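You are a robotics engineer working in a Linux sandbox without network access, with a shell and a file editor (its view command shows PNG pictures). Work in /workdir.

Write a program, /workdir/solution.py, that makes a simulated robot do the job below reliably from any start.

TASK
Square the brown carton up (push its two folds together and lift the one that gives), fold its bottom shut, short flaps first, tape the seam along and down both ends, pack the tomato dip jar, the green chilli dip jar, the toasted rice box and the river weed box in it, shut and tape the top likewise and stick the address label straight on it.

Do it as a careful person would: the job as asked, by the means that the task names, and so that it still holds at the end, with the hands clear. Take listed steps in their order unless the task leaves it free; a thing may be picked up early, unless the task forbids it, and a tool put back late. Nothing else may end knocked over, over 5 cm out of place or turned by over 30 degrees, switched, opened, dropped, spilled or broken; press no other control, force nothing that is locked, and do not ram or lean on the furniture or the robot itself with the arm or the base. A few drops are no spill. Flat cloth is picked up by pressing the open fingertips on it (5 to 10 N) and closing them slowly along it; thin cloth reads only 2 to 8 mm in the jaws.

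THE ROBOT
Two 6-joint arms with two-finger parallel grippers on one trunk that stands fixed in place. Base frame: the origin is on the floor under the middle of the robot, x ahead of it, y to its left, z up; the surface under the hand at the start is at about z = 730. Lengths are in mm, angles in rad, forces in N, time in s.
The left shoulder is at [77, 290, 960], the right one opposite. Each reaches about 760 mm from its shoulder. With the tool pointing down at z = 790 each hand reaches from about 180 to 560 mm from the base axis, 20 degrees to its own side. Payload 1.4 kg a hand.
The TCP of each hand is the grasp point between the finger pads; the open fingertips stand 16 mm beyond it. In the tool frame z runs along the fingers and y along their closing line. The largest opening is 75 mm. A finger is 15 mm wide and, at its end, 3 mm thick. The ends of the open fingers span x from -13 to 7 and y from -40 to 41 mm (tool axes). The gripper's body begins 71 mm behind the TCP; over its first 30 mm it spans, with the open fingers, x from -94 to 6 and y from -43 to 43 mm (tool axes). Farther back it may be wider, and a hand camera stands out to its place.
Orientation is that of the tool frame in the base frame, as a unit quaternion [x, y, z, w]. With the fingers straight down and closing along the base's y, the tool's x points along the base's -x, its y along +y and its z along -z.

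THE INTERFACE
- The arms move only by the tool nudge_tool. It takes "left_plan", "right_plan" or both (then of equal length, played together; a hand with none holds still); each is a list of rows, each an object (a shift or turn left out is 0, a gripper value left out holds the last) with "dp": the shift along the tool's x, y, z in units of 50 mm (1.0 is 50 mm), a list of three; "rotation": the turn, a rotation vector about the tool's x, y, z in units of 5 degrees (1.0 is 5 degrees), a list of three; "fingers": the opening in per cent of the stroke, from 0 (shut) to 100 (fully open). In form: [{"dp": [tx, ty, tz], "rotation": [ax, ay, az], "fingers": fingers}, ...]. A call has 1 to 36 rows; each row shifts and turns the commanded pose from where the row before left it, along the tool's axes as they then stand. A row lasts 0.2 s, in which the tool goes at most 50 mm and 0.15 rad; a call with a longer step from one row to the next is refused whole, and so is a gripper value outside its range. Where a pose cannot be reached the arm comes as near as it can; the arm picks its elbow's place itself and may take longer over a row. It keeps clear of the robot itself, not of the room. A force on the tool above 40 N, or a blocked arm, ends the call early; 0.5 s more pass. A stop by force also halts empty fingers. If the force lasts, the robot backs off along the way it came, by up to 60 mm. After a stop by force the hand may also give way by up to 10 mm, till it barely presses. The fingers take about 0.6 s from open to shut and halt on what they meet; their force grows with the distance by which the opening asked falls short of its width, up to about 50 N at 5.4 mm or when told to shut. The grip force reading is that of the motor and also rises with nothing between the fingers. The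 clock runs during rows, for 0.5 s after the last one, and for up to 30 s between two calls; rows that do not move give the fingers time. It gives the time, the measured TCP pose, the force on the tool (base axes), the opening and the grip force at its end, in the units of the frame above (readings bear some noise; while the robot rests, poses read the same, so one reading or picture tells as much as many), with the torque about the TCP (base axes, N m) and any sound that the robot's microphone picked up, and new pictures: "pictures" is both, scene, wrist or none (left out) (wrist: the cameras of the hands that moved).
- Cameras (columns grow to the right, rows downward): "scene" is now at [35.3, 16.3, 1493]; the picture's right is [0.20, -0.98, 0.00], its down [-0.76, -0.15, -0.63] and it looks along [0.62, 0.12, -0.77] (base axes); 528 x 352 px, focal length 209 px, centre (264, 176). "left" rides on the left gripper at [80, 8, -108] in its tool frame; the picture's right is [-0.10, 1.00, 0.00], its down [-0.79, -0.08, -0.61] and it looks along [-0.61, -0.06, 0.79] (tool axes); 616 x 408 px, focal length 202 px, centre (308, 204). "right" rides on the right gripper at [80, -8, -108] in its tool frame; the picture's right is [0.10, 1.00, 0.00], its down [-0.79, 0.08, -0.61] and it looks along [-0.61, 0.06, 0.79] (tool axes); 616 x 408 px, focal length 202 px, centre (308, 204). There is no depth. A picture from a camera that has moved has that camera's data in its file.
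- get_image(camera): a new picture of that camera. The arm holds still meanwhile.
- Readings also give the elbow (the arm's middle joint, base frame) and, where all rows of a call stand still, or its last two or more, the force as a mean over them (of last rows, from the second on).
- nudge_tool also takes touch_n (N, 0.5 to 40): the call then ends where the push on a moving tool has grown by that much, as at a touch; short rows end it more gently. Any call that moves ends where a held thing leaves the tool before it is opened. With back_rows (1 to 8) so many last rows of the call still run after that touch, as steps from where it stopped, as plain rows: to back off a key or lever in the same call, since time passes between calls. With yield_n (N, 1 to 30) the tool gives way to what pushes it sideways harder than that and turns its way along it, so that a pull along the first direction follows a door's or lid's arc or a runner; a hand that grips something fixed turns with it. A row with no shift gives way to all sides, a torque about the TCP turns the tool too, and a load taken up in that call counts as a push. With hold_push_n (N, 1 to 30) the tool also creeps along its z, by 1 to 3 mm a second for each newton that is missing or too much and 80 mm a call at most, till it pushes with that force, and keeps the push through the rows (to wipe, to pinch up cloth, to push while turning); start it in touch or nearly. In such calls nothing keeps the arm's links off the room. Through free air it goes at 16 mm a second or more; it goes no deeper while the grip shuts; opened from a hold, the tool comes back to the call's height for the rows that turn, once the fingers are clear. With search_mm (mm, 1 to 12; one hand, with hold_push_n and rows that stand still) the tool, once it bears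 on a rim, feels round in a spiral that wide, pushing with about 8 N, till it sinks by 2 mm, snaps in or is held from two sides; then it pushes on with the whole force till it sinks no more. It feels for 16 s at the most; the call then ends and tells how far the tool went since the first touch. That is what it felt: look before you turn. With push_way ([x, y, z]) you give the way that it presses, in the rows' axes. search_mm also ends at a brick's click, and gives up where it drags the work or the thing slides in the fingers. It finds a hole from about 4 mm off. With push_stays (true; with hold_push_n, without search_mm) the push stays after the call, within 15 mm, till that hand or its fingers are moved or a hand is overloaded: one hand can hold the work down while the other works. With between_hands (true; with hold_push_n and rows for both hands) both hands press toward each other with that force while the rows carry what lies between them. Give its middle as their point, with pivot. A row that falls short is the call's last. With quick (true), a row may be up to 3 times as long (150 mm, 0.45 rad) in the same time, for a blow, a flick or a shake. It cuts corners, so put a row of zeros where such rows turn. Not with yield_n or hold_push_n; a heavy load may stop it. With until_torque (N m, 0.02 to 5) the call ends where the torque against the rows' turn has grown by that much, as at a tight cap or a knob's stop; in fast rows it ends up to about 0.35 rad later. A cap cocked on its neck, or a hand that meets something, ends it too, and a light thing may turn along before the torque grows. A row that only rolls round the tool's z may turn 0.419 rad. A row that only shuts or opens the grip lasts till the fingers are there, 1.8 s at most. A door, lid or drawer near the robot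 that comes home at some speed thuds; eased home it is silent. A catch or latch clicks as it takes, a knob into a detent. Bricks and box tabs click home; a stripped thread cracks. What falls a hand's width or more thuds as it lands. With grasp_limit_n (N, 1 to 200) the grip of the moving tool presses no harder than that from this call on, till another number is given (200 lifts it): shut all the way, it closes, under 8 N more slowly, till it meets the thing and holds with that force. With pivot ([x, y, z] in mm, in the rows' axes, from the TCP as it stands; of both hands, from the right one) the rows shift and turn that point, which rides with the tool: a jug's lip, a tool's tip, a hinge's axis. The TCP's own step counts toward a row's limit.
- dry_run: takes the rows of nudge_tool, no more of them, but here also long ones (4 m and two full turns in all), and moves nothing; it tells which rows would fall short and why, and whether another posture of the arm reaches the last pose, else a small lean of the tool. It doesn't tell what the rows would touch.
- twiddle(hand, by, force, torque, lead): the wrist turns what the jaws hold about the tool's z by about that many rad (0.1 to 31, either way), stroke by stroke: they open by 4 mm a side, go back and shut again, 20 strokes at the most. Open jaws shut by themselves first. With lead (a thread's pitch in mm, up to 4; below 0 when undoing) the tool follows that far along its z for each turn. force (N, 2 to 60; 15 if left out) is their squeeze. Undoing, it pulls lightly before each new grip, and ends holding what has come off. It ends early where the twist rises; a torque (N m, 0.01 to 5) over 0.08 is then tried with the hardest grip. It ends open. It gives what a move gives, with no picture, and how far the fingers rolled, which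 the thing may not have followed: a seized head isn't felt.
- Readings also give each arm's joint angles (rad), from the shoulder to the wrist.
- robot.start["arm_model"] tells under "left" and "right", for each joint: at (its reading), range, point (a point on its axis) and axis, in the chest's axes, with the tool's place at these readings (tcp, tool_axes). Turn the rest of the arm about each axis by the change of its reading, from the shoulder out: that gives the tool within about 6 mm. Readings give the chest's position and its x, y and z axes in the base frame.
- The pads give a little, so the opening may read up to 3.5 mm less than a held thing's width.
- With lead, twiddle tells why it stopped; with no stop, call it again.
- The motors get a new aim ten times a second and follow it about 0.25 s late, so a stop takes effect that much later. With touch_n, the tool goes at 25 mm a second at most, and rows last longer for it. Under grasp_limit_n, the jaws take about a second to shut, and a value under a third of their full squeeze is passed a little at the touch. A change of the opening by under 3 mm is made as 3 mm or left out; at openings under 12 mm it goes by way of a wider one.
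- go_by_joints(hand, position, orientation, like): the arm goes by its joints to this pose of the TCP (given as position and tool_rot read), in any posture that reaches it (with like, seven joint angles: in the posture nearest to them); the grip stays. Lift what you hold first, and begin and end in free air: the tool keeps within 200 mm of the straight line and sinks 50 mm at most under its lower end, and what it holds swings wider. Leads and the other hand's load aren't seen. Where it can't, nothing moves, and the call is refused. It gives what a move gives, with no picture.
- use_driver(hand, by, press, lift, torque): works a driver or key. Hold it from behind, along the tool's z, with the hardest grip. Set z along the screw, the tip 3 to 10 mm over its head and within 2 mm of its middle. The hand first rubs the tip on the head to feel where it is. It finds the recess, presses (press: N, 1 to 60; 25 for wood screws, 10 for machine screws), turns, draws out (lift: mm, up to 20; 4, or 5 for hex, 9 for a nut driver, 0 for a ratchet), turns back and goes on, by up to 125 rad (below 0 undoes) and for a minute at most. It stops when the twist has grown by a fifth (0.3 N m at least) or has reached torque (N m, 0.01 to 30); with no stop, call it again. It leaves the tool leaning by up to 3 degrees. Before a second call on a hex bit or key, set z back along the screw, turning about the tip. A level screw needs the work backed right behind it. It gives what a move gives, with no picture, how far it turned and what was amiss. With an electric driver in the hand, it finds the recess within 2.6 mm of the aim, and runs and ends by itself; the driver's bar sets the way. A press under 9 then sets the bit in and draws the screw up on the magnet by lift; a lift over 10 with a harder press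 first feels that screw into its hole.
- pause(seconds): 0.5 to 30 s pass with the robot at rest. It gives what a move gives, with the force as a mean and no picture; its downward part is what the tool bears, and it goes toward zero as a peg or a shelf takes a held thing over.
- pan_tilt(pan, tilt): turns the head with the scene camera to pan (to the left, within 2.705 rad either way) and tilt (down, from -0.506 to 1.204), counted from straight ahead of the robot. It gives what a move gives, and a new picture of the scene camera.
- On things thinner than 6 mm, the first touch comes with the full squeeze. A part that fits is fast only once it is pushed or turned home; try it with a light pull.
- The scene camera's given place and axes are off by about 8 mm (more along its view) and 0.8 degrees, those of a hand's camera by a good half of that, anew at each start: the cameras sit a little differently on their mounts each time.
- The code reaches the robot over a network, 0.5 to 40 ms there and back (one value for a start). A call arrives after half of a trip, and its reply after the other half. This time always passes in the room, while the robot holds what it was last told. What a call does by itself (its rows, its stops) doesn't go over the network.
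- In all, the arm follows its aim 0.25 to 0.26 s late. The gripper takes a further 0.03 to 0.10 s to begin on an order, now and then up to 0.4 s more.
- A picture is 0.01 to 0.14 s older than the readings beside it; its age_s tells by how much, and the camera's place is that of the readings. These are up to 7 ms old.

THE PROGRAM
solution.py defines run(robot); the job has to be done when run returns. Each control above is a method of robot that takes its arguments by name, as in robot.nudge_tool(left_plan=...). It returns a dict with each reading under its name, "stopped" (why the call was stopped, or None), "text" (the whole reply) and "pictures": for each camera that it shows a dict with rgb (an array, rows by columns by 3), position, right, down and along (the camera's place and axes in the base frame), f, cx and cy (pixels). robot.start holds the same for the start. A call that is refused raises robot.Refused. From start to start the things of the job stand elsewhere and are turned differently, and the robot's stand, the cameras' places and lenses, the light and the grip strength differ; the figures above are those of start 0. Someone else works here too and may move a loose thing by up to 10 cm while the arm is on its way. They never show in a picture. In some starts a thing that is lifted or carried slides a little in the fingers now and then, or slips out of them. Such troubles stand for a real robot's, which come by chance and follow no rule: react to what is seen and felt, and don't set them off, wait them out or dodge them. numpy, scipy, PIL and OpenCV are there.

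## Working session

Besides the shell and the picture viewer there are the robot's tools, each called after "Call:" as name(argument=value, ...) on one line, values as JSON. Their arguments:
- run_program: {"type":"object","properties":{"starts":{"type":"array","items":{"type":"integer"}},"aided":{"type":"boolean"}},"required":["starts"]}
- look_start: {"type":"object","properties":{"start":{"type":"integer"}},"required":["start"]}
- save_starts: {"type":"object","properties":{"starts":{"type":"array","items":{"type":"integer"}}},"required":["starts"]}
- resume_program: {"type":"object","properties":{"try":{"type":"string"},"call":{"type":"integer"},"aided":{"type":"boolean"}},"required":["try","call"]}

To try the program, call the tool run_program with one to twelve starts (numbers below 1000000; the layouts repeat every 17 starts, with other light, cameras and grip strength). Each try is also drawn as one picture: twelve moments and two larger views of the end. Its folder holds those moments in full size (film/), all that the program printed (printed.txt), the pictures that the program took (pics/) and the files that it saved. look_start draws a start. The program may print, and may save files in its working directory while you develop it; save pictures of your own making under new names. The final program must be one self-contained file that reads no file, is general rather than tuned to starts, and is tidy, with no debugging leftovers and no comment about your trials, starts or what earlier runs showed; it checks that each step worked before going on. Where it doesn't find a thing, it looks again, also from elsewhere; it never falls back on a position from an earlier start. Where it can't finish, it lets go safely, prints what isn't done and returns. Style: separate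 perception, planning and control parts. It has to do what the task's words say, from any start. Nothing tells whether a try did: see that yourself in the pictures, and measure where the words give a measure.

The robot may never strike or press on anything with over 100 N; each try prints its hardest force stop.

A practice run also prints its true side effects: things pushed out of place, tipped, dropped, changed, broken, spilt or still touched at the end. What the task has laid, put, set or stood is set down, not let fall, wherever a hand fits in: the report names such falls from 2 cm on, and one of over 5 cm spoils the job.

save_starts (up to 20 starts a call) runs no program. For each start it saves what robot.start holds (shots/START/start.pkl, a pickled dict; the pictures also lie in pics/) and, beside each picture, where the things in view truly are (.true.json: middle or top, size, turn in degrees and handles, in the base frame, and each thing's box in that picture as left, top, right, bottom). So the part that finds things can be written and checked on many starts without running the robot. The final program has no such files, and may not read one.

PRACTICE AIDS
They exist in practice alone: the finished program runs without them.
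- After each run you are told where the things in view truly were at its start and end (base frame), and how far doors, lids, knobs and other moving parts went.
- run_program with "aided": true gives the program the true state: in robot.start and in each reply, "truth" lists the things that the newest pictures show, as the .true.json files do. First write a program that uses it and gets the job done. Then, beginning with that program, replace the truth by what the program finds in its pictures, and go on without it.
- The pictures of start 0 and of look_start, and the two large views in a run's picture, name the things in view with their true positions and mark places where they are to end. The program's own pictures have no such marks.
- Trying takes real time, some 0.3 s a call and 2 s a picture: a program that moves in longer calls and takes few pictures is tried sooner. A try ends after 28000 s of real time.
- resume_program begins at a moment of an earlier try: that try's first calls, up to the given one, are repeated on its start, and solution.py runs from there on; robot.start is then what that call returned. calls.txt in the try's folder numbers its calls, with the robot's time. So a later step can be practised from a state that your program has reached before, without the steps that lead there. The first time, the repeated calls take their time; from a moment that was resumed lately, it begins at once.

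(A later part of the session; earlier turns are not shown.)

```bash
cd /workdir && sed -n 290,488p src/35_plans.py; cat src/30_planning.py
```

```text
        cost += np.maximum(0, 140 - (places[:, first, 1] - places[:, second, 1]).min(0))
        for i in np.argsort(cost)[:6]:
            room = {"touch": [World.TOP], "skip": [carton.name], "free_balls": FINGER_BALLS}
            for right, merit in self.press(self.right, points[second[i]], frames, self.space(self.right, 0, other=None, **room)):
                balls = self.right.balls([right.pose(frame) for frame in frames[:1] + frames], 0)
                for left, score in self.press(self.left, points[first[i]], frames, self.space(self.left, 0, other=balls, **room)):
                    best.append((min(merit, score) - cost[i] / 300, {self.left: left, self.right: right}))
        return best_of(best, "drag the carton")[0]

    # ---------------------------------------------------------------- holding the carton by a flap

    @staticmethod
    def flap_grips(along, slant, flip, depth=53.0):
        """Tool poses in a flap's frame, with the fingers astride it and pointing at its hinge but for a slant."""
        return Pose(np.stack(np.broadcast_arrays(along, depth, 0.0), -1), rz(slant) @ axes(-Y, X) @ rz(flip))

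    @staticmethod
    def upending(carton, end, goal, part):
        """The carton on its way from lying to standing with an end up.

        Its lowest edge is carried to its place and set down while the carton hangs in balance; then it rolls over that edge."""
        sign, carried = Carton.ENDS[end], min(1, part / 0.6)
        upper = np.sign(carton.pose.R[2, 2])
        edge = vec(0, sign * (TABLE - goal.p[2]), -upper * Carton.HALF[2])
        turn = wrap(heading(goal.R[:, 0]) - heading(carton.pose.R[:, 0]))
        R = rz(turn * carried) @ carton.pose.R @ rx(90 * sign * upper * part)
        point = carton.pose(edge) + (goal(edge) - carton.pose(edge)) * carried + 15 * sin(180 * carried) * Z
        return Pose(point, R) * Pose(-edge)

    def stopovers(self, place):
        """Free places for the standing carton round the work place, the nearest first."""
        x, y, yaw = grid((-80, -40, -20, 0, 40), (-60, -25, 0, 25, 60), (-70, 0, 25, 50))
        places = Pose(place.p + np.column_stack([x, y, 0 * x]), rz(yaw) @ place.R)
        foot = places[:, None](np.column_stack(grid((-108, -54, 0, 54, 108), (-78, 0, 78), (20,))))
        leaning = places[:, None](np.column_stack(grid((-108, -54, 0, 54, 108), (-115, -78, 0, 78), (50,))))
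        room = np.minimum(distance(self.world.solids("table", "carton"), np.hstack([foot, leaning])).min(1) - 10,
                          self.world.table.inset(foot).min(1) - 2)
        beyond = distance(self.world.solids("table", "carton"), places[:, None](np.column_stack(grid(range(-108, 109, 27), (105, 130), (20,)))))
        order = np.argsort(np.hypot(x, y) + np.abs(yaw) + 2 * np.clip(10 - beyond.min(1), 0, 30))
        return [places[i] for i in order if room[i] > 0]

    def upend(self, carton, end, place):
        """The way to take the lying carton by its upper long flap and stand it with that end up.

        It is the wall, the hold in the flap's frame, the flap's bend at the start, and the goal; or None."""
        options = []
        wall = max(("front", "back"), key=lambda name: carton.flap(name, end, 0).p[2])
        along, slant, flip, bend = grid(range(-45, 46, 15), range(-70, 71, 10), (0, 180), (-12, -20, -28, -35))
        bend, grips = np.minimum(bend, carton.flaps[wall, end]), self.flap_grips(along, slant, flip)
        entry = Pose((carton.flap(wall, end) * grips).p, (carton.flap(wall, end, bend) * grips).R)
        for arm in (self.left, self.right):
            demand = Demand(self.space(arm, 70, put=[carton], other=None), [entry.backed(back) for back in (55, 25, 0)], 8, 0.15)
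            cost = -bend / 150 + np.abs(along) / 300 + np.abs(slant) / 500
            found = [(row, score) for row, score in ranked([demand], cost, 500) if score + cost[row] > 0.25]
            rows, merit = np.array([row for row, _ in found], int), np.array([score for _, score in found])
            for k, stop in enumerate(self.stopovers(place) * bool(found)):
                goal = carton.standing(stop, end)
                way = [carton.at(self.upending(carton, end, goal, part)).flap(wall, end, bend[rows] * max(0, 1 - 3 * part))
                       * grips[rows] for part in (0, 0.15, 0.3, 0.6, 0.8)]
                final = carton.at(goal).flap(wall, end, 0) * grips[rows]
                demand = Demand(self.space(arm, 26, skip=[carton.name], other=None), way + [final, final.backed(60)], 12, 0.15)
                options += [(score - 0.3 * (k > 0) - k / 200, wall, Hold(arm, grips[rows[i]], 70, 55), bend[rows[i]], goal)
                            for i, score in ranked([demand], -merit)]
        return best_of(options, "stand the carton up") if options else None

    def upending_place(self, end, place):
        """The nearest free pose for the lying carton from which it can be stood up."""
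        carton, others = self.world["carton"], self.world.solids("table", "carton")
        dx, dy, turn = grid((20,), (-110, -70, 0, 50), (-15, 0, 15))
        goals = Pose(carton.pose.p + np.column_stack([dx, dy, 0 * dx]), rz(turn) @ carton.pose.R)
        balls = carton.balls(carton.pose)
        gap = (distance(others, goals[:, None](balls[:, :3])) - balls[:, 3]).min(1)
        for i in np.argsort(np.abs(dy) + 4 * np.abs(turn) + 20 * np.maximum(0, 8 - gap)):
            if (dy[i] or turn[i]) and self.upend(carton.at(goals[i]), end, place):
                return goals[i]
        raise Trouble("no way was found to stand the carton up")

    PINCH, PINCH_AT = 5.0, vec(0, -21, -38)
    TIPPING = ((0, 0, 0), (20, 5, 0), (39, 10, 0), (50, 0, 10), (50, 25, 0), (58, 55, 0), (66, 80, 0), (78, 95, 0), (90, 100, -3))

    def tipping(self, carton):
        """The poses through which the upturned carton goes from standing to lying on its far wall.

        It turns between two fingertips: first by its weight, as it is lifted, and then on its far edge, as it is lowered.
        A step is its angle, the fingertips' way from the robot, and its height over the table."""
        angle, away, height = vec(*self.TIPPING).T
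        R, place = carton.pose.R @ rx(-angle), self.place_of(carton)
        depth = apply(R, self.PINCH_AT - (0, 123.5, Carton.HALF[2]))[:, 2]
        axis = carton.pose(self.PINCH_AT) * (1, 1, 0) + np.outer(away, place.R[:, 1]) + np.outer(TABLE + depth + height, Z)
        return Pose(axis, R) * Pose(-self.PINCH_AT)

    def pinch(self, at, frames):
        """A fingertip of each hand on an end wall of the carton, which goes through some poses."""
        carton, touches, half = self.world["carton"], {}, len(frames.p) // 2
        for arm, side in ((self.right, 1), (self.left, -1)):
            point, way = at + side * Carton.HALF[0] * X, -side * carton.pose.R[:, 0]
            R = aims(arm, carton.pose(point), range(0, 81, 8), range(-48, 49, 8), range(-120, 121, 10))
            R = R[apply(np.swapaxes(R, 1, 2), way)[:, 0] > 0.08]
            touch = Touch(point, R, foremost(R, way))
            demands = [Demand(self.space(arm, 0, touch=[carton.at(frames[i])], other=None),
                              [touch.pose(frames[i], back * side * frames[i].R[:, 0]) for back in (0, 35 * (i <= 0))], 8, 0.2)
                       for i in (0, half // 2, half, 3 * half // 2, -1)]
            leading = [arm.model.leading(touch.pose(frames[i]), self.PINCH * way, touch.tip) for i in (0, half, -1)]
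            demands.append(Demand(Space(arm.model, 0, []), leading, 5, 0.08))
            row = choose("pinch the carton", demands, leading[0].gap(touch.pose(frames[0]))[0] / 200 + slipperiness(R, way))
            touches[arm] = Touch(point, R[row], touch.tip[row])
        return touches

    def shift(self, end, goal):
        """The wall and the hold by which to carry the carton by a flap of an end to a goal."""
        carton, options = self.world["carton"], []
        along, slant, flip = grid((-30, 0, 30), range(-70, 71, 10), (0, 180))
        grips = self.flap_grips(along, slant, flip)
        for wall in Carton.HINGE:
            way = [carton.at(carton.pose.towards(goal, part)).flap(wall, end) * grips for part in (0, 0.5, 1)]
            for arm in (self.left, self.right) * bool(abs(carton.flaps[wall, end]) < 25):
                demands = [Demand(self.space(arm, 40, other=None), [way[0].backed(55), way[0]], 8),
                           Demand(self.space(arm, 40, skip=[carton.name], other=None),
                                  [pose.moved(20 * Z) for pose in way] + [way[-1].backed(55)])]
                options += [(score - 0.1 * (wall in ("left", "right")), wall, Hold(arm, grips[row], 40, 55))
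                            for row, score in ranked(demands, np.abs(along) / 200 + np.abs(slant) / 500)]
        return best_of(options, "carry the carton")

    # ---------------------------------------------------------------- the goods

    @staticmethod
    def good_grips(good):
        """Tool poses in a good's frame, and what each costs."""
        height = 2 * good.shape[0].half[2]
        if isinstance(good, Jar):
            yaw, pitch, along, lean = grid(range(0, 360, 15), (-30, -20, -10, 0, 15, 30, 45, 55, 62), (0,), (0,))
        else:
            yaw, pitch, along, lean = grid((90, 270), (-30, -20, -10, 0, 15, 30, 40, 48, 55), (-24, -12, 0, 12, 24),
                                           (-24, -12, 0, 12, 24))
        place = np.stack([0 * yaw, along, height - 4 + 0 * yaw], -1)
        return Pose(place, ry(lean) @ down(yaw, pitch)), np.abs(pitch) / 150 + np.abs(along) / 120 + np.abs(lean) / 30

    @staticmethod
    def openings(good):
        """The openings with which a hand may come at a good, each with its cost."""
        return (75, 0), (2 * good.shape[0].half[0] + 14, 0.1)

    def pick_demand(self, good, arm, poses, opening):
        space = self.space(arm, opening, touch=[World.TOP], skip=[good.name], other=None)
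        return Demand(space, [poses.backed(70), poses.backed(35), poses, poses.moved(30 * Z)], 10, 0.2)

    def picks(self, good, arm, count):
        """The best few holds of a hand on a good, each with its score."""
        grips, cost = self.good_grips(good)
        poses, found = good.pose * grips, []
        for opening, penalty in self.openings(good):
            lowest = poses.p[:, 2] + 16 * poses.R[:, 2, 2] - opening / 2 * np.abs(poses.R[:, 2, 1]) - TABLE
            found += [(Hold(arm, grips[row], opening, 70), score) for row, score in
                      ranked([self.pick_demand(good, arm, poses, opening)], np.where(lowest > 3, cost + penalty, np.inf), count)]
        return sorted(found, key=lambda pair: -pair[1])[:count]

    def free_spots(self, good, rooms, better_not):
        """Poses on the table for a good, clear of all else and of some rooms, and what each costs."""
        table = self.world.table
        x, y, turn = grid(np.arange(34 - table.half[0], 120, 15), np.arange(table.half[1] - 34, -table.half[1], -15),
                          range(-90, 91, 30))
        spots = Pose(table.pose(np.column_stack([x, y, 0 * x])), rz(turn) @ good.pose.R)
        gap = np.minimum(good.gap(self.world.solids("table", good.name), spots) - 8, good.gap(rooms, spots) - 4)
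        keep = (gap > 0) & (table.inset(spots[:, None](good.shape[0].vertices())).min(1) > 8)
        spots, gap = spots[keep], gap[keep]
        cost = norm(spots.p - good.pose.p) / 800 + np.maximum(0, 15 - gap) / 60 + np.abs(turn[keep]) / 900
        return spots, cost + 0.8 * (good.gap(better_not, spots) < 4)

    def move_away(self, good, rooms, better_not=()):
        """A hold on a good and a pose for it outside some rooms, or None if no hand can take it there."""
        return self.carry(good, *self.free_spots(good, rooms, better_not))

    def carry(self, good, spots, costs):
        """The best hold on a good and the best of some poses to take it to, or None."""
        best = []
        for arm in (self.left, self.right):
            for hold, merit in self.picks(good, arm, 5):
                poses = spots * hold.settled(0.5)
                space = self.space(arm, min(hold.opening, 64), touch=[World.TOP], skip=[good.name], other=None)
                demand = Demand(space, [poses.moved(30 * Z), poses, poses.backed(60)], 12, 0.3)
                best += [(score + merit, hold, spots[row]) for row, score in ranked([demand], costs)]
        return max(best, key=lambda option: option[0])[1:] if best else None

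    def pulls(self, packet):
        """Ways to drag a box nearer that is too far away to be gripped: a score, a hand, its touch, and the goal."""
        dx, dy = grid(range(-120, 121, 20), range(-120, 121, 20))
        shifts, solids, options = np.column_stack([dx, dy, 0 * dx]), self.world.solids("table", packet.name), []
        gap = np.min([packet.gap(solids, packet.pose.moved(part * shifts)) - 12 * part for part in (0.25, 0.5, 0.75, 1)], 0)
        shifts = shifts[(gap > min(0, packet.gap(solids)) - 3) & (np.hypot(dx, dy) > 30)
                        & (self.world.table.inset(packet.pose.p + shifts) > 50)]
        for arm in (self.left, self.right):
            reach = norm((packet.pose.p + shifts - arm.model.chain.base)[:, :2])
            nearer = np.nonzero(reach < norm((packet.pose.p - arm.model.chain.base)[:2]) - 25)[0]
            for i in nearer[np.argsort(reach[nearer])[:4]]:
                point = packet.pose.local(packet.pose.p - 6 * unit(shifts[i])) + 2 * packet.shape[0].half[2] * Z
                goal, space = packet.pose.moved(shifts[i]), self.space(arm, 0, touch=[packet], other=None)
                options += [(score - reach[i] / 100, arm, touch, goal)
                            for touch, score in self.press(arm, point, [packet.pose, goal], space)]
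        return options


# ======================================================================
# Planning
# ======================================================================

def hand_balls(opening):
    """Balls (x, y, z, radius) that fill the gripper, in the tool's frame; fingertips first."""
    balls = []
    for z, xs, out, radius in ((13, (-9, 2), 1.5, 3), (4, (-14, -6, 2), 1.5, 4), (-10, (-25, -12, 0), 2, 6),
                               (-28, (-44, -24, -3), 5, 9), (-55, (-80, -57, -33, -8), 11, 14)):
        balls += [(x, side * (opening / 2 + out), z, radius) for side in (1, -1) for x in xs]
    balls += [(x, y, -84, 16) for x in (-80, -56, -32, -8) for y in (-29, 0, 29)]
    balls += [(-44, 0, z, 31) for z in (-115, -140, -170)]
    balls += [(x, 0, -118, 10) for x in (0, 25, 50)] + [(86, 0, -116, 24)]
    return np.array(balls, float)


TIP_BALLS, FINGER_BALLS = 10, 22
ARM_RADII = vec(34, 44, 36, 36, 38, 40, 58, 42, 42)


def body_balls(model, q, opening, held=None):
    """Centres and radii of the balls that fill an arm and what it holds."""
    tool, points, directions = model.links(q)
    hand = hand_balls(opening)
    hand = hand if held is None else np.vstack([hand, held])
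    centres = tool.p[..., None, :] + hand[:, :3] @ np.swapaxes(tool.R, -1, -2)
    shoulder, elbow, wrist, swivel = np.moveaxis(points[..., 1:5, :], -2, 0)
    arm = [swivel - 68 * model.chain.side * directions[..., 4, :]]
    arm += [wrist + (elbow - wrist) * part for part in (0, 0.2, 0.4, 0.6, 0.8, 1)]
    arm += [elbow + (shoulder - elbow) * part for part in (0.3, 0.6)]
    return np.concatenate([centres, np.stack(arm, -2)], -2), np.concatenate([hand[:, 3], ARM_RADII])


def joined(balls):
    """Rows of sets of balls as one set."""
    centres, radii = balls
    return centres.reshape(-1, 3), np.tile(radii, len(centres))


def distance_to(solids, centres, radii):
    """The least distance of each set of balls from some solids."""
    least = np.full(centres.shape[:-2], 200.0)
    low, high = centres.min(tuple(range(centres.ndim - 1))), centres.max(tuple(range(centres.ndim - 1)))
    for solid in solids:
        reach = np.abs(solid.pose.R) @ solid.half + 120
        if (solid.pose.p + reach > low).all() and (solid.pose.p - reach < high).all():
            least = np.minimum(least, (solid.distance(centres) - radii).min(-1))
    return least


def distance_between(first, second):
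    """The least distance between two sets of balls."""
    (a, a_radii), (b, b_radii) = first, second
    squares = (a ** 2).sum(-1)[..., None] + (b ** 2).sum(-1)[..., None, :] - 2 * a @ np.swapaxes(b, -1, -2)
    return (np.sqrt(np.maximum(squares, 0)) - a_radii[:, None] - b_radii).min((-1, -2))


class Space:
    """The room as one arm finds it.

    The whole arm keeps off the solids, and off the balls of the other arm. The first
    few balls of the fingers, and what the hand holds, may touch what is near."""
    BODY = [Solid(Pose((-20, 0, 868)), (390, 1000, 56)), Solid(Pose((0, 0, 1200)), (80, 80, 620), True)]

    def __init__(self, model, opening, solids, near=(), other=None, held=None, free_balls=TIP_BALLS):
        self.model, self.opening, self.other, self.held = model, opening, other, held
        self.solids, self.near, self.free_balls = [*self.BODY, *solids], list(near), free_balls

    def balls(self, q):
        return body_balls(self.model, q, self.opening, self.held)

    def clearance(self, q):
        centres, radii = self.balls(q)
        least = distance_to(self.solids, centres, radii)
        if self.near:
            rest = np.r_[self.free_balls:len(hand_balls(0)), -len(ARM_RADII):0]
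            least = np.minimum(least, distance_to(self.near, centres[..., rest, :], radii[rest]))
        if self.other is not None:
            least = np.minimum(least, distance_between((centres, radii), self.other) - 10)
        return least

    def passable(self, a, b, floor):
        """Whether the straight way between two postures keeps a floor of clearance. Tight parts are tried more finely."""
        count = 2 + int(np.abs((b - a) * vec(500, 500, 400, 260, 200, 110)).sum() / 22)
        q = np.linspace(a, b, count)
        clearance = self.clearance(q)
        if (clearance < floor(q)).any():
            return False
        tight = np.minimum(clearance[:-1], clearance[1:]) < 14
        q = np.linspace(q[:-1][tight], q[1:][tight], 5)[1:-1].reshape(-1, 6)
        return not tight.any() or (self.clearance(q) >= floor(q)).all()

    def route(self, start, goal):
        """Joint waypoints from start to goal through free air, with room to spare if there is any."""
        for margin, growth in ((22.0, 0.3), (18.0, 0.1)):
            try:
                return self.route_with(margin, growth, start, goal)
            except Trouble:
                pass
        return self.route_with(6.0, 0.1, start, goal)

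    def floor(self, margin, growth, start, goal):
        """The clearance that postures on a route need: it grows with the distance from the ends, up to a margin."""
        def needed(q):
            length, angle = places.gap(self.model.forward(q[..., None, :]))
            return np.minimum(margin, (slack + growth * (length + 100 * angle)).min(-1))

        ends = np.array([start, goal])
        places, slack = self.model.forward(ends), np.minimum(self.clearance(ends), margin) - 1.5
        return needed

    def first_free(self, ways):
        """The waypoints of the first of some rows of postures, all between the same ends, that leads through free air."""
        for batch in np.split(ways, range(0, len(ways), 60))[1:]:
            floor = self.floor(18.0, 0.2, batch[0, 0], batch[0, -1])
            for steps in ([7], [3, 11], slice(None)):
                batch = batch[(self.clearance(batch[:, steps]) >= floor(batch[:, steps])).all(1)] if len(batch) else batch
            for way in batch:
                if all(self.passable(a, b, floor) for a, b in zip(way, way[1:])):
                    return [*way[1:-1][np.abs(np.diff(way[:-1], axis=0)).max(1) > 0.005], way[-1]]
        return None

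    def route_with(self, margin, growth, start, goal):
        floor = self.floor(margin, growth, start, goal)
        if self.passable(start, goal, floor):
            return [goal]
        outs, ins = self.escapes(start, floor), self.escapes(goal, floor)
        ways = sorted(([start, a, b, goal] for a in outs for b in ins), key=lambda way: norm(np.diff(way, axis=0)).sum())
        for way in ways:
            if self.passable(way[1], way[2], floor):
                return self.shortened(way, floor)
        way = self.grow_trees(*[max(side, key=lambda q: self.clearance(q)) for side in (outs, ins)], floor)
        return self.shortened([start, *way, goal], floor)

    def escapes(self, q, floor):
        """A posture itself, and those that are freely reached from it by backing and rising."""
        pose = self.model.forward(q)
        back, up = vec((0, 60, 40, 0, 60, 0, 0, 30), (70, 0, 70, 140, 140, 220, 35, 0))
        joints, margin = self.model.inverse(pose.backed(back[:, None]).moved(up[:, None] * Z))
        return [q] + [other for other in joints[margin > 0.03] if self.passable(q, other, floor)]

    def grow_trees(self, start, goal, floor):
        trees, random = [([start], [None]), ([goal], [None])], np.random.default_rng(0)
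        low = np.maximum(np.minimum(start, goal) - 0.9, self.model.chain.low + 0.1)
        high = np.minimum(np.maximum(start, goal) + 0.9, self.model.chain.high - 0.1)

        def extend(tree, target, step):
            nodes, parents = tree
            i = int(np.argmin(norm(np.array(nodes) - target)))
            q = nodes[i] + (target - nodes[i]) * min(1, step / (norm(target - nodes[i]) + 1e-9))
            if not self.passable(nodes[i], q, floor):
                return False
            nodes.append(q)
            parents.append(i)
            return True

        def branch(tree):
            i, way = len(tree[0]) - 1, []
            while i is not None:
                way.append(tree[0][i])
                i = tree[1][i]
            return way

        for n in range(600):
            one, other = trees[n % 2], trees[1 - n % 2]
            target = random.uniform(low, high)
            if n % 4 < 2:
                target = np.clip(random.normal(one[0][random.integers(len(one[0]))], 0.25), low, high)
            if extend(one, target, 0.4) and extend(other, one[0][-1], 9):
                return branch(trees[0])[::-1] + branch(trees[1])[1:]
        raise Trouble("no free way for the arm was found")

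    def shortened(self, way, floor):
        short, i = [], 0
        while i < len(way) - 1:
            i = next(j for j in range(len(way) - 1, i, -1) if j == i + 1 or self.passable(way[i], way[j], floor))
            short.append(way[i])
        return short


class Demand:
    """Rows of tool poses that an arm has to reach, with so much room (mm) and so much play (rad)."""

    def __init__(self, space, poses, room=15.0, play=0.25):
        self.space, self.room = space, room
        self.q, margin = space.model.inverse(Pose.stack(poses, 1))
        self.suppleness = np.minimum(margin.min(1) / play, 1)
        self.suppleness[np.abs(np.diff(self.q, axis=1)).max((1, 2), initial=0) > 2.0] = -1

    def roominess(self, rows):
        return self.space.clearance(self.q[rows]).min(1) / self.room

    def merits(self):
        """How well each row is met: 1 at best, and not above 0 if it is not."""
        merit, reached = self.suppleness.copy(), np.nonzero(self.suppleness > 0)[0]
        for rows in np.split(reached, range(0, len(reached), 200))[1:]:
            merit[rows] = np.minimum(merit[rows], self.roominess(rows))
        return merit


def ranked(demands, cost, count=1):
    """The best few rows that meet all demands, each with its score: 1 at best, less its cost."""
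    merit = np.min([demand.suppleness for demand in demands], 0)
    cost = np.broadcast_to(cost, merit.shape)
    order = np.nonzero((merit > 0) & np.isfinite(cost))[0]
    order, best = order[np.argsort((cost - merit)[order], kind="stable")], []
    for first in range(0, len(order), 60):
        rows = order[first:first + 60]
        if len(best) == count and (merit - cost)[rows[0]] <= best[-1][1]:
            break
        for demand in demands:
            if len(rows):
                merit[rows] = np.minimum(merit[rows], demand.roominess(rows))
                rows = rows[merit[rows] > 0]
        best = sorted(best + list(zip(rows, (merit - cost)[rows])), key=lambda pair: -pair[1])[:count]
    return best


def best_of(options, what):
    """The rest of the option whose first item, its score, is the highest."""
    if not options:
        raise Trouble(f"no way was found to {what}")
    return max(options, key=lambda option: option[0])[1:]


def choose(what, demands, cost):
    return best_of([(score, row) for row, score in ranked(demands, cost)], what)[0]
```

```bash
cd /workdir && cat src/37_taping.py | sed -n 95,149p; cat x.py; cat /tmp/d.py; sed -n 1,200p fake.py
```

```text
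        dx, dy, yaw = grid(range(-90, 241, 30), range(-120, 91, 30), range(20, 91, 10))
        goals = Pose(gun.pose(Gun.BALANCE) + np.column_stack([dx, dy, 0 * dx]), rz(yaw)) * Pose(-Gun.BALANCE)
        gap = gun.gap([*self.world.solids("table", gun.name), self.work_room(self.place_of(self.world["carton"]))[0]], goals)
        inset = self.world.table.inset(goals[:, None](vec(Gun.ROLL, Gun.ROLLER, (-30, -3, 0)))).min(1)
        cost = np.hypot(dx, dy) / 600 + yaw / 400 + np.maximum(0, 40 - gap) / 100 + np.maximum(0, 50 - inset) / 100
        return self.gun_turn(goals, np.where((gap > 8) & (inset > 15), cost, np.inf), [self.gun_demand(goals * hold.pose)])

    def beside_gun(self, what, touch, opening, cost, stroke, steps, presses):
        """The best of some touches of the left hand on a shut end, while the gun is at some steps.

        The robot keeps its arms apart by their commands, which lead the pressing hands by far."""
        carton, left, right = self.world["carton"].sealed(stroke.end), self.left, self.right
        seam, poses = carton.seam(stroke.end), stroke.poses(carton, steps)
        demands = [Demand(self.space(left, opening, touch=[carton], other=joined(right.balls(poses, 22))),
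                          [touch.pose(seam, 25 * Z), touch.pose(seam)], 15, 0.2)]
        for press, least in presses:
            other = body_balls(right.model, right.model.inverse(right.model.leading(
                Pose.stack(poses), press, stroke.hold.pose.local(Gun.ROLLER)))[0], 22)
            leading = left.model.leading(touch.pose(seam), self.holding(press, least), touch.tip)
            demands.append(Demand(Space(left.model, 0, [], other=joined(other)), [leading], 55, 0.05))
        strain = left.model.strain(left.model.lead(demands[0].q[:, 1], self.holding(press), touch.tip))[:, 0]
        row = choose(what, demands, cost + strain / 4 + 3 * np.maximum(0, strain - 1) + slipperiness(touch.R, -Z))
        return Touch(touch.point[row], touch.R[row], touch.tip[row])

    def shutting(self, stroke):
        """The left hand's fingertips astride the seam, where they hold both long flaps down."""
        seam = self.world["carton"].seam(stroke.end)
        along, lean = grid((55, 70, 85), range(20, 41, 4))
        R = seam.R @ axes(np.column_stack([-sin(lean), 0 * lean, -cos(lean)]), X)
        touch = Touch(np.column_stack([along, 0 * along, 0 * along]), R, np.tile((6.5, 0, 16), (len(R), 1)))
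        presses = ((0 * X, self.HOLDING), (-Stroke.WEIGHT * Z, self.HOLDING))
        return self.beside_gun("hold the flaps shut", touch, 60, along / 500 - lean / 100, stroke, stroke.first[-1:], presses)

    def steadying(self, stroke):
        """A left fingertip on the shut end, which holds the carton against the roller on its left wall."""
        seam = self.world["carton"].seam(stroke.end)
        turns = aims(self.left, seam.p, range(10, 71, 10), range(-60, 61, 15))
        turns = turns[slipperiness(turns, -Z) < 1.5]
        along, aside, row = grid((-25, 0, 25, 50), (-10, -30, -50), range(len(turns)))
        R = turns[row.astype(int)]
        touch = Touch(np.column_stack([along, aside, 0 * along]), R, foremost(R, -Z))
        presses = ((0 * X, self.LIGHT), (-Stroke.FORCE * seam.R[:, 0], self.LIGHT))
        return self.beside_gun("steady the carton", touch, 0, -aside / 200, stroke, stroke.last[:5], presses)

    @staticmethod
    def veering(seam, touch):
        """The roller's push on the left wall for each newton of it. It veers toward the steadying fingertip,
        lest the carton turn about that."""
        along, aside, _ = touch.point
        return seam.R @ vec(-1, np.clip(0.7 * aside / (Carton.HALF[0] - along), -0.45, 0.45), 0)

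    def holding(self, press, least=HOLDING):
        """The left hand's force on the carton while the roller presses on it. The table bears the rest."""
        sideways = press * (1, 1, 0)
        return -np.interp(norm(sideways), (0, Stroke.FIRST), (least, self.HOLDING)) * Z - 0.72 * sideways
TRIES=4
def truth(j,name):
    t=[v for n,v in j.rig.seen.items() if n.endswith(name)]
    return t and t[0]
def shots(j,name,tag):
    j.park(j.left,j.right); j.rig.look('scene'); t=truth(j,name)
    say('DROP',tag,t and (t['centre'],t['yaw'],t['tilt'],t.get('handles')))
    if t and t['tilt']>10 and t['centre'][2]>700:
        p=vec(*t['centre']); arm=j.right if p[1]<0 else j.left
        j.world.put(Thing(name,[Solid(Pose(p+(0,0,20)),(300,300,140) if 'gun' in name else (80,80,100),True)]).at(Pose()))
        for q in j.plan.lookouts(arm,p,2,(220,380),30):
            j.go(arm,q); j.rig.look(arm.name)
        j.park(arm)
    return t and t['tilt']<=10
def main(j):
    j.survey(); j.mark('survey'); P,R=j.plan,j.right; rnd=np.random.default_rng(j.S)
    for k,f in enumerate((.5,.75,1.0)[j.S%3:]):
        try:
            end=('bottom','top')[(j.S+k)%2]; flat=j.carton; st_c=j.world.put(Carton(Pose(),90).at(flat.standing(j.place,end))); stroke=P.stroke(end); j.world.put(flat)
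            j.clear(P.work_room(j.place)[1:2])
            if not P.takes_gun(stroke.hold): j.lay_gun(j.take_gun(lambda: P.gun_turn_for(stroke.hold)))
            j.take_gun(lambda:(stroke.hold,0))
            q=R.model.inverse(stroke.poses(st_c,stroke.waiting)[0])[0]
            way=P.space(R,22,put=[st_c]).first_free(P.carrying_ways(R,q)) or P.space(R,22).first_free(P.carrying_ways(R,q))
            j.move(R,[Go(x) for x in way[:int(round(f*len(way)))]],speed=100,spin=.7)
            g=R.pose*R.holds[1].pose.inverse(); tag=f'gun f{f} at {g(Gun.BALANCE).round(0)} tilt {np.degrees(np.arccos(g.R[2,2])):.0f}'
            R.lost_hold_=1; j.rig.grip(R,40); j.let_go(R); j.rig.call('pause',seconds=2); j.move(R,R.goal.moved(60*Z).backed(30)); 
            if not shots(j,'tape gun',tag): break
            j.locate(j.world[j.lost.pop().name])
        except Trouble as e:
            say('gun trouble',e); j.recover(); break
    j.lost=[]
    for name in [g.name for g in GOODS[:3]]:
        for h in ((60,120,195),(90,150,195))[j.S%2]:
            try:
                good=j.world[name]
                def choice(good):
                    o=[(s,hd,good.pose) for a in (j.right,j.left) for hd,s in P.picks(good,a,1)]
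                    return o and best_of(o,'')
                got=j.fetch(good,choice)
                if not got: break
                a=got[0]; hold=a.holds[1]; lean=np.interp(h,(100,195),(4,20)); b=heading(got[1].p-a.model.chain.base)
                pose=Pose(got[1].p+h*Z,rz(b)@ry(-lean)@rz(-b)@got[1].R)
                j.move(a,pose*hold.pose,speed=100); j.rig.grip(a,62); a.holds=a.held=None; a.unload(); j.world.put(good.at(got[1])); j.rig.call('pause',seconds=3); j.move(a,a.goal.moved(40*Z))
                if not shots(j,name,f'{name[:6]} h{h} at {pose.p.round(0)}'): break
                j.locate(j.world[name])
            except Trouble as e:
                say('good trouble',e); j.recover(); break
from lib import *
import re
def jar_cases():
    out=[]
    for r in sorted(glob.glob('/workdir/runs/124_start*')):
        vs=views(r.split('/')[-1]); L=open(r+'/log.txt').read().split('\n')
        for l in L:
            m=re.match(r'\[(\d+)\] DROP (tomato|green) .*\(\[(.*)\], (.*), (\d+), None\)',l)
            if m:
                n=int(m[1]); c=vec(*eval(m[3])); own=[v for v in vs if n<=v.n<=n+6]; k=[v.name for v in own[1:]]+['scene']; own=own[:1+min(2,k.index('scene'))] if int(m[5])>10 else own[:1]
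                out.append((r[-2:],GOODS[m[2]=='green'],c,float(m[4]),int(m[5]),own))
    return out
def eyes_for(s):
    sn=pickle.load(open(f'/workdir/runs/124_start{s}/snaps.pkl','rb'))['survey']; w=World(); vars(w).update(unplain(sn['world'])); return Eyes(None,w)
def by_truth(E,v,skip):
    for t in v.truth:
        for g in GOODS:
            if t['name']==g.name and g.name!=skip: E.world.put(g.at(on_table(t['centre'][0]-4,t['centre'][1],t['yaw']+90)))
"""kinematic stand-in with stub eyes: fake.py [starts] [v]; catches errors and unreachable poses before a real run"""
import pickle,os,numpy as np,sys,io,contextlib,time
D=f'/tmp/fk/w{os.getpid()%7}_{sys.argv[1] if len(sys.argv)>1 else 0}'; os.makedirs(D,exist_ok=True); os.chdir(D)
src=compile(open('/workdir/solution.py').read(),'solution.py','exec')
def one(S):
    g={}; exec(src,g); Pose,Rot=g['Pose'],g['Rotation']; S=g['START']=g['START'] if S is None else S
    class F:
        class Refused(Exception): pass
        def __init__(s):
            s.start=pickle.load(open(f'/workdir/shots/{S%17}/start.pkl','rb')); s.r=dict(s.start,stopped=None,text='',truth=None)
        def rep(s):
            r=dict(s.r)
            for h,a in g['ARMS'].items():
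                q=s.q.setdefault(h,a.q_command); c=s.c.setdefault(h,a.command); q=q-s.lead.get(h,0)
                P=a.model.chain.forward(q); r[h+'_position']=P.p; r[h+'_tool_rot']=Rot.from_matrix(P.R).as_quat(); r[h+'_joint angles']=np.insert(q,2,0); r[h+'_grip_width']=s.w.setdefault(h,a.width)
            return r
        q,c,w,lead={},{},{},{}
        def nudge_tool(s,**k):
            s.rep(); fr=sys._getframe(); names=[]
            while fr: names.append(fr.f_code.co_name); ends=fr.f_locals['ends'] if fr.f_code.co_name=='play' and 'ends' in fr.f_locals else locals().get('ends'); fr=fr.f_back
            for h,a in g['ARMS'].items():
                for row in k.get(h+'_plan',[]):
                    s.c[h]=s.c[h]*Pose(np.array(row['dp'])*50,g['exp_rot'](np.radians(np.array(row['rotation'])*5))); s.q[h]=a.model.chain.inverse(s.c[h])[0]
                    if 'fingers' in row: s.w[h]=row['fingers']*.75 or (21.8 if 'take_gun' in names else 45 if 'pick' in names else 2.7 if 'grip_card' in names else s.w[h]*(a.holds is not None))
                if a in ends: s.lead[h]=(ends[a][3]+a.carrying(ends[a][2]))/1.13
            return s.rep()
        def go_by_joints(s,hand,position,orientation,like):
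            s.rep(); a=g['ARMS'][hand]; s.c[hand]=Pose(position,Rot.from_quat(orientation).as_matrix()); s.q[hand]=a.model.chain.inverse(s.c[hand])[0]; return s.rep()
        def __getattr__(s,n): return lambda **k: s.rep()
    def find(self,thing,*a,**k): return self.world.put(thing)
    def survey(j):
        W=pickle.load(open('/workdir/worlds.pkl','rb')); vars(j.world).update(g['unplain'](W[S%17 if S%17 in W else 5])); j.park(j.left,j.right)
        j.place=j.plan.work_place()
    g['Eyes'].find=find; g['Eyes'].check_grip=lambda *a:True; g['Eyes'].taped_share=lambda *a:1; g['Eyes'].fit=lambda self,v,t,*a:type('F',(),dict(thing=t)); g['Job'].survey=survey; g['Eyes'].refresh=lambda *a:0; g['Eyes'].find_among=lambda self,G:self.world.put(G[0]); g['TRIES']=1; g['FAKE']=True
    if 'fake_patches' in g: g['fake_patches']()
    o=io.StringIO(); t=time.time()
    with contextlib.redirect_stdout(o): g['run'](F())
    L=o.getvalue().strip().split('\n'); os.replace('log.txt',f'/tmp/fk/log{S}.txt'); os.replace('snaps.pkl',f'/tmp/fk/snaps{S}.pkl')
    print(S,f'{time.time()-t:.0f}s',*(L if 'v' in sys.argv else [l for l in L if '!!' in l] or ['ok',L[-1]]))
for S in [int(a) for a in sys.argv[1:] if a.isdigit()] or (range(17) if 'all' in sys.argv else [None]): one(S)
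```

```bash
cd /workdir && sed -n 1,95p src/37_taping.py; cat src/40_control.py | sed -n 1,110p
```

```text
class Stroke:
    """The way of the gun's roller over a shut end: up the right wall, along the seam and down the left wall.

    A step is: along the seam, height over it, the gun's tilt, the way of pressing (90 is down), and the force.
    The roller goes round the corners unloaded, since the soft arm would let it snap over them.
    At the end the gun tilts till its blade cuts the tape."""
    FIRST, FORCE, WEIGHT = 5.5, 7.0, 7.5

    def __init__(self, end, hold, tilt):
        self.end, self.hold, first, force, weight = end, hold, self.FIRST, self.FORCE, self.WEIGHT
        self.waiting = ((-150, -45, -8, 0, 0),)
        self.first = ((-143, -60, -8, 0, 0), (-120.5, -60, -8, 0, 0), (-120.5, -60, -8, 0, first), (-120.5, -36, -8, 0, first),
                      (-120.5, -13, -8, 0, first), (-120.5, -13, -8, 0, 0), (-123, 24, -8, 0, 0), (-92, 24, -8, 90, 0),
                      (-92, 13, -8, 90, 0), (-92, 13, -8, 90, weight), (-60, 13, -4, 90, weight), (-20, 13, 0, 90, weight))
        self.middle = ((20, 13, 18, 90, weight), (58, 13, 37, 90, weight), (80, 13, 48, 90, weight), (96, 13, 56, 90, weight),
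                       (96, 14, 57, 90, 0), (124, 16, (57 + tilt) / 2, 90, 0), (124, -14, tilt, 180, 0))
        low = np.maximum(tilt - 8, 57)
        self.last = ((120.5, -14, tilt, 180, 0), (120.5, -14, tilt, 180, force), (120.5, -38, (tilt + low) / 2, 180, force),
                     (120.5, -62, low, 180, force), (120.5, -62, 45, 180, 4), (125, -62, 33, 180, 4), (125, -62, 33, 180, 0))
        self.leaving = ((160, -50, 35, 180, 0),)

    def poses(self, carton, steps):
        """The tool's poses at some steps."""
        seam, turns = carton.seam(self.end), [ry(step[2]) @ axes(Y, -Z) for step in steps]
        return [seam * Pose(vec(step[0], 0, step[1]) - R @ Gun.ROLLER, R) * self.hold.pose for step, R in zip(steps, turns)]


class TapingPlanner(ClosingPlanner):
    """Plans the work with the tape gun, which the right hand holds from behind."""
    HOLDING, LIGHT, HAULING = 9.5, 2.0, 10.0

    @staticmethod
    def gun_grips(along, yaw, pitch):
        return Pose(np.stack(np.broadcast_arrays(along, -16.0, 27.0), -1), down(yaw, pitch))

    def gun_demand(self, poses):
        """The right hand takes up or lays down the gun."""
        space = self.space(self.right, 55, touch=[World.TOP], skip=["tape gun"], other=None)
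        space.held = None
        return Demand(space, [poses.backed(70), poses, poses.moved(30 * Z)], 10, 0.15)

    def taping_place(self, end, place):
        """The work place, or a place to the left of it if the gun has no room at the carton's right wall."""
        carton, stroke = self.world["carton"], Stroke(end, Hold(self.right, Pose(), 0, 0), 0)
        fixed = self.world.solids("table", "carton", "tape gun", *[good.name for good in GOODS])
        shifts = np.column_stack(grid((-20, -10, 0), range(0, 91, 10), (0,)))
        gap = np.min([self.world["tape gun"].gap(fixed, pose.moved(shifts)) for pose in
                      stroke.poses(carton.at(carton.standing(place, end)), stroke.first[:2])], 0)
        return place.moved(shifts[np.argmin(norm(shifts) + 10 * np.maximum(0, 10 - gap))])

    def stroke(self, end):
        """The stroke that is within reach with a hold near the gun's weight, and its handle low under the left arm."""
        along, pitch, tilt = grid((-62, -76, -90), range(-8, -33, -6), (58, 66, 74, 82))
        strokes = Stroke(end, Hold(self.right, self.gun_grips(along, 180, pitch), 55, 70), tilt)
        poses = strokes.poses(self.world["carton"], strokes.waiting + strokes.first[::6] + strokes.middle[::2] + strokes.last[::3] + strokes.leaving)
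        demand = Demand(self.space(self.right, 22, skip=["tape gun"], other=None), poses, 20, 0.25)
        row = choose("lead the tape gun", [demand], -along / 200 - pitch / 400 - tilt / 100)
        return Stroke(end, Hold(self.right, strokes.hold.pose[row], 55, 70), tilt[row])

    def takes_gun(self, hold):
        return bool(ranked([self.gun_demand(Pose.stack([self.world["tape gun"].pose * hold.pose]))], 0))

    def gun_holds(self, pose):
        """The holds from ahead on the gun at a pose, each with its score."""
        along, pitch = grid((-48, -60), (0, 15, 30, 45))
        grips, cost = self.gun_grips(along, 0, pitch), np.abs(pitch - 25) / 200 - along / 200
        return [(Hold(self.right, grips[row], 55, 70), score)
                for row, score in ranked([self.gun_demand(pose * grips)], cost, len(cost))]

    def gun_turn(self, goals, costs=0, demands=()):
        """A hold from ahead on the gun, and the one of some poses to which it is carried."""
        return best_of([(score + merit, hold, goals[i]) for hold, merit in self.gun_holds(self.world["tape gun"].pose)
                        for i, score in ranked([self.gun_demand(goals * hold.pose), *demands], costs)], "turn the tape gun")

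    def gun_haul(self, home):
        """Open fingertips on the gun's roll, to slide it between a home where its handle is out of reach and a pose where it is not."""
        gun, solids = self.world["tape gun"], self.world.solids("table", "tape gun")
        dx, dy, yaw, pitch = grid(range(-200, 201, 25), range(-200, 201, 25), range(0, 360, 30), (0, 15, 30, 42))
        shifts, touch = np.column_stack([dx, dy, 0 * dx]), Touch(Gun.ROLL + 28 * Z, down(yaw, pitch), vec(6.5, 0, 16))
        goals = home.moved(shifts)
        gap = np.min([gun.gap(solids, home.moved(part * shifts)) for part in (0.5, 1)], 0)
        inset = self.world.table.inset(goals[:, None](vec(Gun.ROLL, Gun.ROLLER))).min(1)
        demands = [Demand(self.space(self.right, 60, skip=[gun.name], other=None),
                          [touch.pose(home, 30 * Z), touch.pose(home), touch.pose(goals)], 12, 0.15),
                   self.gun_demand(goals * self.gun_grips(-48, 0, 0))]
        cost = norm(shifts) / 600 + np.abs(shifts @ home.R[:, 1]) / 300 + pitch / 200 + np.maximum(0, 30 - gap) / 50
        row = choose("reach the tape gun", demands, np.where((gap > 5) & (inset > 30), cost, np.inf))
        return Touch(touch.point, touch.R[row], touch.tip), goals[row]

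    def gun_turn_for(self, hold):
        """How to turn the gun so that it can be taken with a hold from behind."""
        gun = self.world["tape gun"]
        dx, dy, yaw = grid(range(-90, 241, 30), range(-120, 91, 30), range(20, 91, 10))


# ======================================================================
# Control
# ======================================================================

class Arm:
    """One arm's state: what it was told, and where it truly is."""

    def __init__(self, name, start):
        self.name = name
        chain = Chain(name, start["arm_model"][name])
        reading = self.reading(start)
        self.model = ArmModel(chain, reading.inverse() * View(name, start["pictures"][name]).given)
        self.read(start)
        self.fingers = 100 * min(1, self.width / 75)
        self.load, self.held, self.holds = (0.0, np.zeros(3)), None, None
        self.forget_command()

    def reading(self, reply):
        rotation = Rotation.from_quat(reply[self.name + "_tool_rot"]).as_matrix()
        return Pose(reply[self.name + "_position"], rotation)

    def read(self, reply):
        chain = self.model.chain
        q = np.array(reply[self.name + "_joint angles"])[chain.JOINTS]
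        self.read_pose = self.reading(reply)
        self.q_read = q + np.clip(chain.inverse(self.read_pose)[0] - q, -0.001, 0.001)
        self.force = np.array(reply[self.name + "_ft_force"], float)
        self.width = reply[self.name + "_grip_width"]

    def forget_command(self):
        """Take the arm's present place for its command."""
        self.command, self.q_command = self.read_pose, self.q_read
        self.q_goal = self.model.true_joints(self.q_read)
        self.lead, self.push = np.zeros(6), np.zeros(3)
        self.trim, self.adrift, self.told_fingers = np.zeros(6), True, None

    def take(self, thing, hold):
        """Note that the hand holds a thing, both being where they are now."""
        hold.pose = thing.pose.inverse() * self.pose
        self.holds, self.held = (thing, hold), thing.balls(self.pose)
        self.load = (thing.WEIGHT, hold.pose.local(thing.BALANCE))

    def unload(self):
        """Note that the held thing's weight rests on something else."""
        self.load, self.trim = (0.0, np.zeros(3)), np.zeros(6)

    @property
    def lost_hold(self):
        return self.holds is not None and abs(self.width - self.holds[0].GIRTH) > 10

    def carrying(self, q):
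        """How far the joints must lead to bear what the hand holds."""
        weight, at = self.load
        return self.model.lead(q, weight * Z, at) if weight else 0

    @property
    def q_flexed(self):
        """The read joints, with the links' flex under the present load."""
        model = self.model
        load = (self.q_command - self.q_read) * model.STIFFNESS
        load -= np.clip(load, -0.04 * model.STIFFNESS ** 0.6, 0.04 * model.STIFFNESS ** 0.6)
        return self.q_read + model.sag(self.q_read) - load * model.FLEX

    @property
    def q(self):
        return self.q_flexed + self.model.calibration[:6]

    @property
    def pose(self):
        return self.model.forward(self.q)

    @property
    def goal(self):
        return self.model.forward(self.q_goal)

    @property
    def busy(self):
        return self.holds is not None or bool(self.push.any())

    @property
    def opening(self):
        """The opening that the fingers have, or will have."""
        return max(self.width, 0.75 * self.fingers)

    def balls(self, poses=None, opening=None):
        """The balls that fill the arm at its goal, or at each of some poses."""
        q = self.q_goal if poses is None else self.model.inverse(Pose.stack(poses))[0]
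        return body_balls(self.model, q, self.opening if opening is None else opening, self.held)

    def error(self, at=FINGERTIP):
        """The force that would bring a point of the tool to its goal."""
        return self.model.stiffness(self.q, at) @ (self.goal(at) - self.pose(at))

    def lead_of(self, push, at):
        """How far the command must lead the tool to exert a force."""
        return norm(np.linalg.solve(self.model.stiffness(self.q, at), push))

    @property
    def lag(self):
        """From where the tool is to where it should be."""
        return self.goal.p - self.pose.p


class Go:
    """A waypoint: a pose or joint angles, the opening in mm, and a force to exert."""

    def __init__(self, to=None, opening=None, push=None, at=FINGERTIP):
        self.to, self.opening, self.push, self.at = to, opening, push, at
```

```bash
cd /workdir && cat devh.py | sed -n 1,191p
```

```text
# ---------------------------------------------------------------- dev only
import pickle, os, sys, time, traceback
np.set_printoptions(precision=1, suppress=True, linewidth=200)
KEEP = ("command", "q_command", "q_goal", "lead", "push", "trim", "fingers", "load", "held", "holds", "adrift", "told_fingers", "read_pose", "q_read", "force", "width")
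LOG, ARMS = [], {}


def plain(o):
    if isinstance(o, Arm): return ("Arm", o.name)
    if isinstance(o, Pose): return ("Pose", o.p.copy(), o.R.copy())
    if isinstance(o, dict): return {k: plain(v) for k, v in o.items()}
    if isinstance(o, (list, tuple)): return type(o)(plain(v) for v in o)
    if hasattr(o, "__dict__") and type(o).__name__ in globals(): return ("Obj", type(o).__name__, plain(vars(o)))
    return copy.deepcopy(o)


def unplain(o):
    if isinstance(o, tuple) and o and isinstance(o[0], str):
        if o[0] == "Arm": return ARMS[o[1]]
        if o[0] == "Pose": return Pose(o[1], o[2])
        if o[0] == "Obj":
            x = object.__new__(globals()[o[1]]); vars(x).update(unplain(o[2])); return x
    if isinstance(o, dict): return {k: unplain(v) for k, v in o.items()}
    if isinstance(o, (list, tuple)): return type(o)(unplain(v) for v in o)
    return o


def log(*a): LOG.append(f"[{DevRig.n}] " + " ".join(map(str, a)))
def say(*a): log(*a); print(LOG[-1])


def describe(t):
    if t is None: return "None"
    o = f"{t.name[:6]} {t.pose.p.round(0)} yaw {heading(t.pose.R[:, 0]):.0f}"
    if isinstance(t, Carton):
        o += f" Y{(100 * t.pose.R[:, 1]).round(0)} sh {t.shear:.0f} " + " ".join(f"{w[0].upper()}{e[0]}={a:.0f}" for (w, e), a in t.flaps.items() if abs(a) > 2.5)
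    return o


def true_carton(seen):
    T = {tuple(k.split()[2:4]): t for k, t in seen.items() if k.startswith("brown carton") and "inside" not in k}
    if len(T) < 3: return None
    c = Carton(Pose(), 90)
    for k, t in T.items():
        if k in c.flaps: c.flaps[k] = t["now"]
        if k[1:] == ("wall",): c.shear = 180 - t["now"] if k[0] == "back" else t["now"]
    P = c.panels(); A = [P[k or ("front", "wall")].pose.p for k in T]; B = [t["centre"] for t in T.values()]
    for k, t in T.items():
        if k in c.flaps: A.append(c.flap(*k).p); B.append(t["pivot"])
    A, B = np.array(A), np.array(B, float)
    R = Rotation.align_vectors(B - B.mean(0), A - A.mean(0))[0].as_matrix()
    return c.at(Pose(B.mean(0) - R @ A.mean(0), R))


class DevRig(Rig):
    n = 0

    def __init__(self, robot):
        super().__init__(robot); ARMS.update(self.arms); self.views, self.seen = open("views.pkl", "wb"), {}

    def call(self, control, **k):
        r = super().call(control, **k); DevRig.n += 1; self.last = r
        if r.get("truth"): self.seen = {t["name"]: t for t in r["truth"]}
        for l in r["text"].split("\n"):
            if l and not l.startswith(("stopped", "taken", "time", "left_", "right_", "chest", "head", "pictures", "left joints", "right joints", "truth")) and "so far" not in l: log("   >>", l[:200])
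        if r.get("stopped"): log("   STOP", r["stopped"][:200])
        return r

    def play(self, steps, options):
        try: super().play(steps, options)
        finally: log("    ", *[f"{a.name[0].upper()} {a.pose(FINGERTIP).round(0)} lag{(a.goal(FINGERTIP) - a.pose(FINGERTIP)).round(0)}" + f" p{a.push.round(0)} F{a.force.round(0)}" * bool(a.push.any()) + f" w{a.width:.1f}" + f" J{np.abs(a.q_command - a.q_read).max():.2f}@{np.abs(a.q_command - a.q_read).argmax()}" * bool(np.abs(a.q_command - a.q_read).max() > .11) for a in steps])

    def look(self, camera):
        v = super().look(camera)
        pickle.dump(plain(dict({k: x for k, x in vars(v).items() if k != "cache"}, n=self.n, truth=self.last.get("truth"))), self.views)
        return v


class DevJob(Job):
    def __init__(self, robot):
        real, self.snaps = robot.start, {}
        self.S = int(os.getcwd().split("start")[-1].split("/")[0]) if "start" in os.getcwd() else START
        if RESUME:
            self.snaps = pickle.load(open(f"/workdir/runs/{RESUME[0].replace('*', str(self.S))}/snaps.pkl", "rb"))
            robot.start = self.snaps["start"]
        self.snaps["start"] = robot.start
        super().__init__(DevRig(robot)); robot.start = real
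        if RESUME:
            s = unplain(self.snaps[RESUME[1]]); DevRig.n = s["n"]
            self.snaps = {k: v for k, v in self.snaps.items() if k == "start" or v["n"] <= s["n"]}
            for h, a in self.rig.arms.items(): vars(a).update(s[h]); a.model.calibration = s["cal"][h]
            self.rig.calibration.scene = s["cal"]["scene"]; vars(self.world).update(s["world"]); vars(self).update(s["job"])
        find = self.eyes.find

        def logged(thing, *arms, **k):
            seen = find(thing, *arms, **k); t = ""
            if isinstance(thing, Carton): t = describe(true_carton(self.rig.seen))
            else: t = [(v["centre"], v["yaw"], v["tilt"]) for n, v in self.rig.seen.items() if n.endswith(thing.name)]
            log("find", [a.name for a in arms], describe(seen), "| moved", seen and (seen.pose.p - thing.pose.p).round(0), "| TRUE", t)
            return seen
        self.eyes.find = logged

    def mark(self, name, loud=True):
        s = {h: {k: getattr(a, k) for k in KEEP} for h, a in self.rig.arms.items()}
        s.update(n=DevRig.n, cal={"scene": self.rig.calibration.scene, **{h: a.model.calibration for h, a in self.rig.arms.items()}}, world=vars(self.world),
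                 job={k: v for k, v in vars(self).items() if k not in ("rig", "left", "right", "world", "eyes", "plan", "snaps", "S", "_names") and not callable(v) or isinstance(v, Pose)})
        self.snaps[name] = plain(s); (say if loud else log)("==", name)

    MARKS = "survey square up1 fold1 tape1 up2 tomato chilli rice weed fold2 tape2 stuck label".split()

    def steps(self):
        steps = super().steps(); self._names = {s[0]: m for s, m in zip(steps, self.MARKS)}
        return steps[self.MARKS.index(RESUME[1]) + 1 if RESUME else 0:self.MARKS.index(STOP) + 1 if STOP else None]

    def persist(self, words, method, *details):
        def logged(*a):
            try: return method(*a)
            except Exception as e:
                log(traceback.format_exc()) if not isinstance(e, Trouble) else 0
                log("!!", self._names.get(words, words), repr(e)[:150], *[f"{f.name}:{f.lineno}" for f in traceback.extract_tb(e.__traceback__)[1:]])
                if self.attempt + 1 >= TRIES: raise SystemExit
                raise
        done = super().persist(words, logged, *details)
        if done and words in self._names: self.mark(self._names[words], False)
        return done

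    def peek(self, tag="", cam="scene"):
        self.rig.look(cam); log(tag, "TRUE", describe(true_carton(self.rig.seen)))

    def save(self):
        pickle.dump(self.snaps, open("snaps.pkl", "wb")); self.rig.views.flush()
        open("log.txt", "w").write("\n".join(LOG) + "\n"); print("calls", DevRig.n)


def _trace(cls, *names):
    for name in names:
        def wrapped(self, *a, _f=getattr(cls, name), _n=name, **k):
            t = time.process_time(); r = _f(self, *a, **k)
            log("plan", _n, f"{time.process_time() - t:.1f}s", brief(r)); return r
        setattr(cls, name, wrapped)


def brief(r):
    if isinstance(r, Pose): return f"<{r.p.round(0)} x{(100 * r.R[:, 0]).round(0)} z{(100 * r.R[:, 2]).round(0)}>"
    if isinstance(r, Hold): return f"Hold({r.arm.name} {brief(r.pose)} {r.opening})"
    if isinstance(r, Touch): return f"Touch({r.point} z{(100 * r.R[:, 2]).round(0)} x{(100 * r.R[:, 0]).round(0)})"
    if isinstance(r, Fold): return f"Fold({r.wall} {r.along} z{(100 * r.R[:, 2]).round(0)} x{(100 * r.R[:, 0]).round(0)})"
    if isinstance(r, Stroke): return f"Stroke({brief(r.hold)} {r.last[0][2]})"
    if isinstance(r, dict): return " ".join(brief(v) for v in r.values())
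    if isinstance(r, (list, tuple)): return " ".join(brief(v) for v in r)
    return str(r)


_trace(ClosingPlanner, "crease", "fold", "flap_turn")
_trace(PackingPlanner, "packing", "staging")
_trace(LabellingPlanner, "label_grip", "dab")
_trace(Eyes, "taped_share", "check_grip")
_trace(TapingPlanner, "stroke", "gun_turn", "gun_haul", "steadying", "shutting")
_trace(Planner, *[n for n, f in vars(Planner).items() if callable(f) and not isinstance(f, staticmethod) and n not in
                  ("__init__", "other", "space", "lookouts", "press", "picks", "free_spots", "fold_demands", "squaring_room", "work_room", "pick_demand", "carry", "retreat", "stopovers", "tipping", "carrying_ways")])


def _first_free(self, ways, _f=Space.first_free):
    t = time.process_time(); r = _f(self, ways)
    p = r and self.model.forward(np.array(r))
    log("low way", len(ways), f"{time.process_time() - t:.1f}s", r and " ".join(str((x - (0, 0, TABLE)).round(0).astype(int)) for x in p.p[[*range(0, len(r) - 1, 3), -1]]))
    return r


Space.first_free = _first_free


def run(robot):
    j = DevJob(robot)
    try: main(j)
    except SystemExit:
        print([l for l in LOG if "!!" in l][-1]); j.snaps["fail"] = dict(n=DevRig.n, world=plain(vars(j.world)))
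    except Exception as e:
        log(traceback.format_exc()); say("!!", repr(e), *[f"{f.name}:{f.lineno}" for f in traceback.extract_tb(e.__traceback__)[2:]])
        j.snaps["fail"] = dict(n=DevRig.n, world=plain(vars(j.world)))
    finally: j.save()


def main(j): say("undone", j.do())


RESUME = STOP = None
TRIES = 9
START = 1
```

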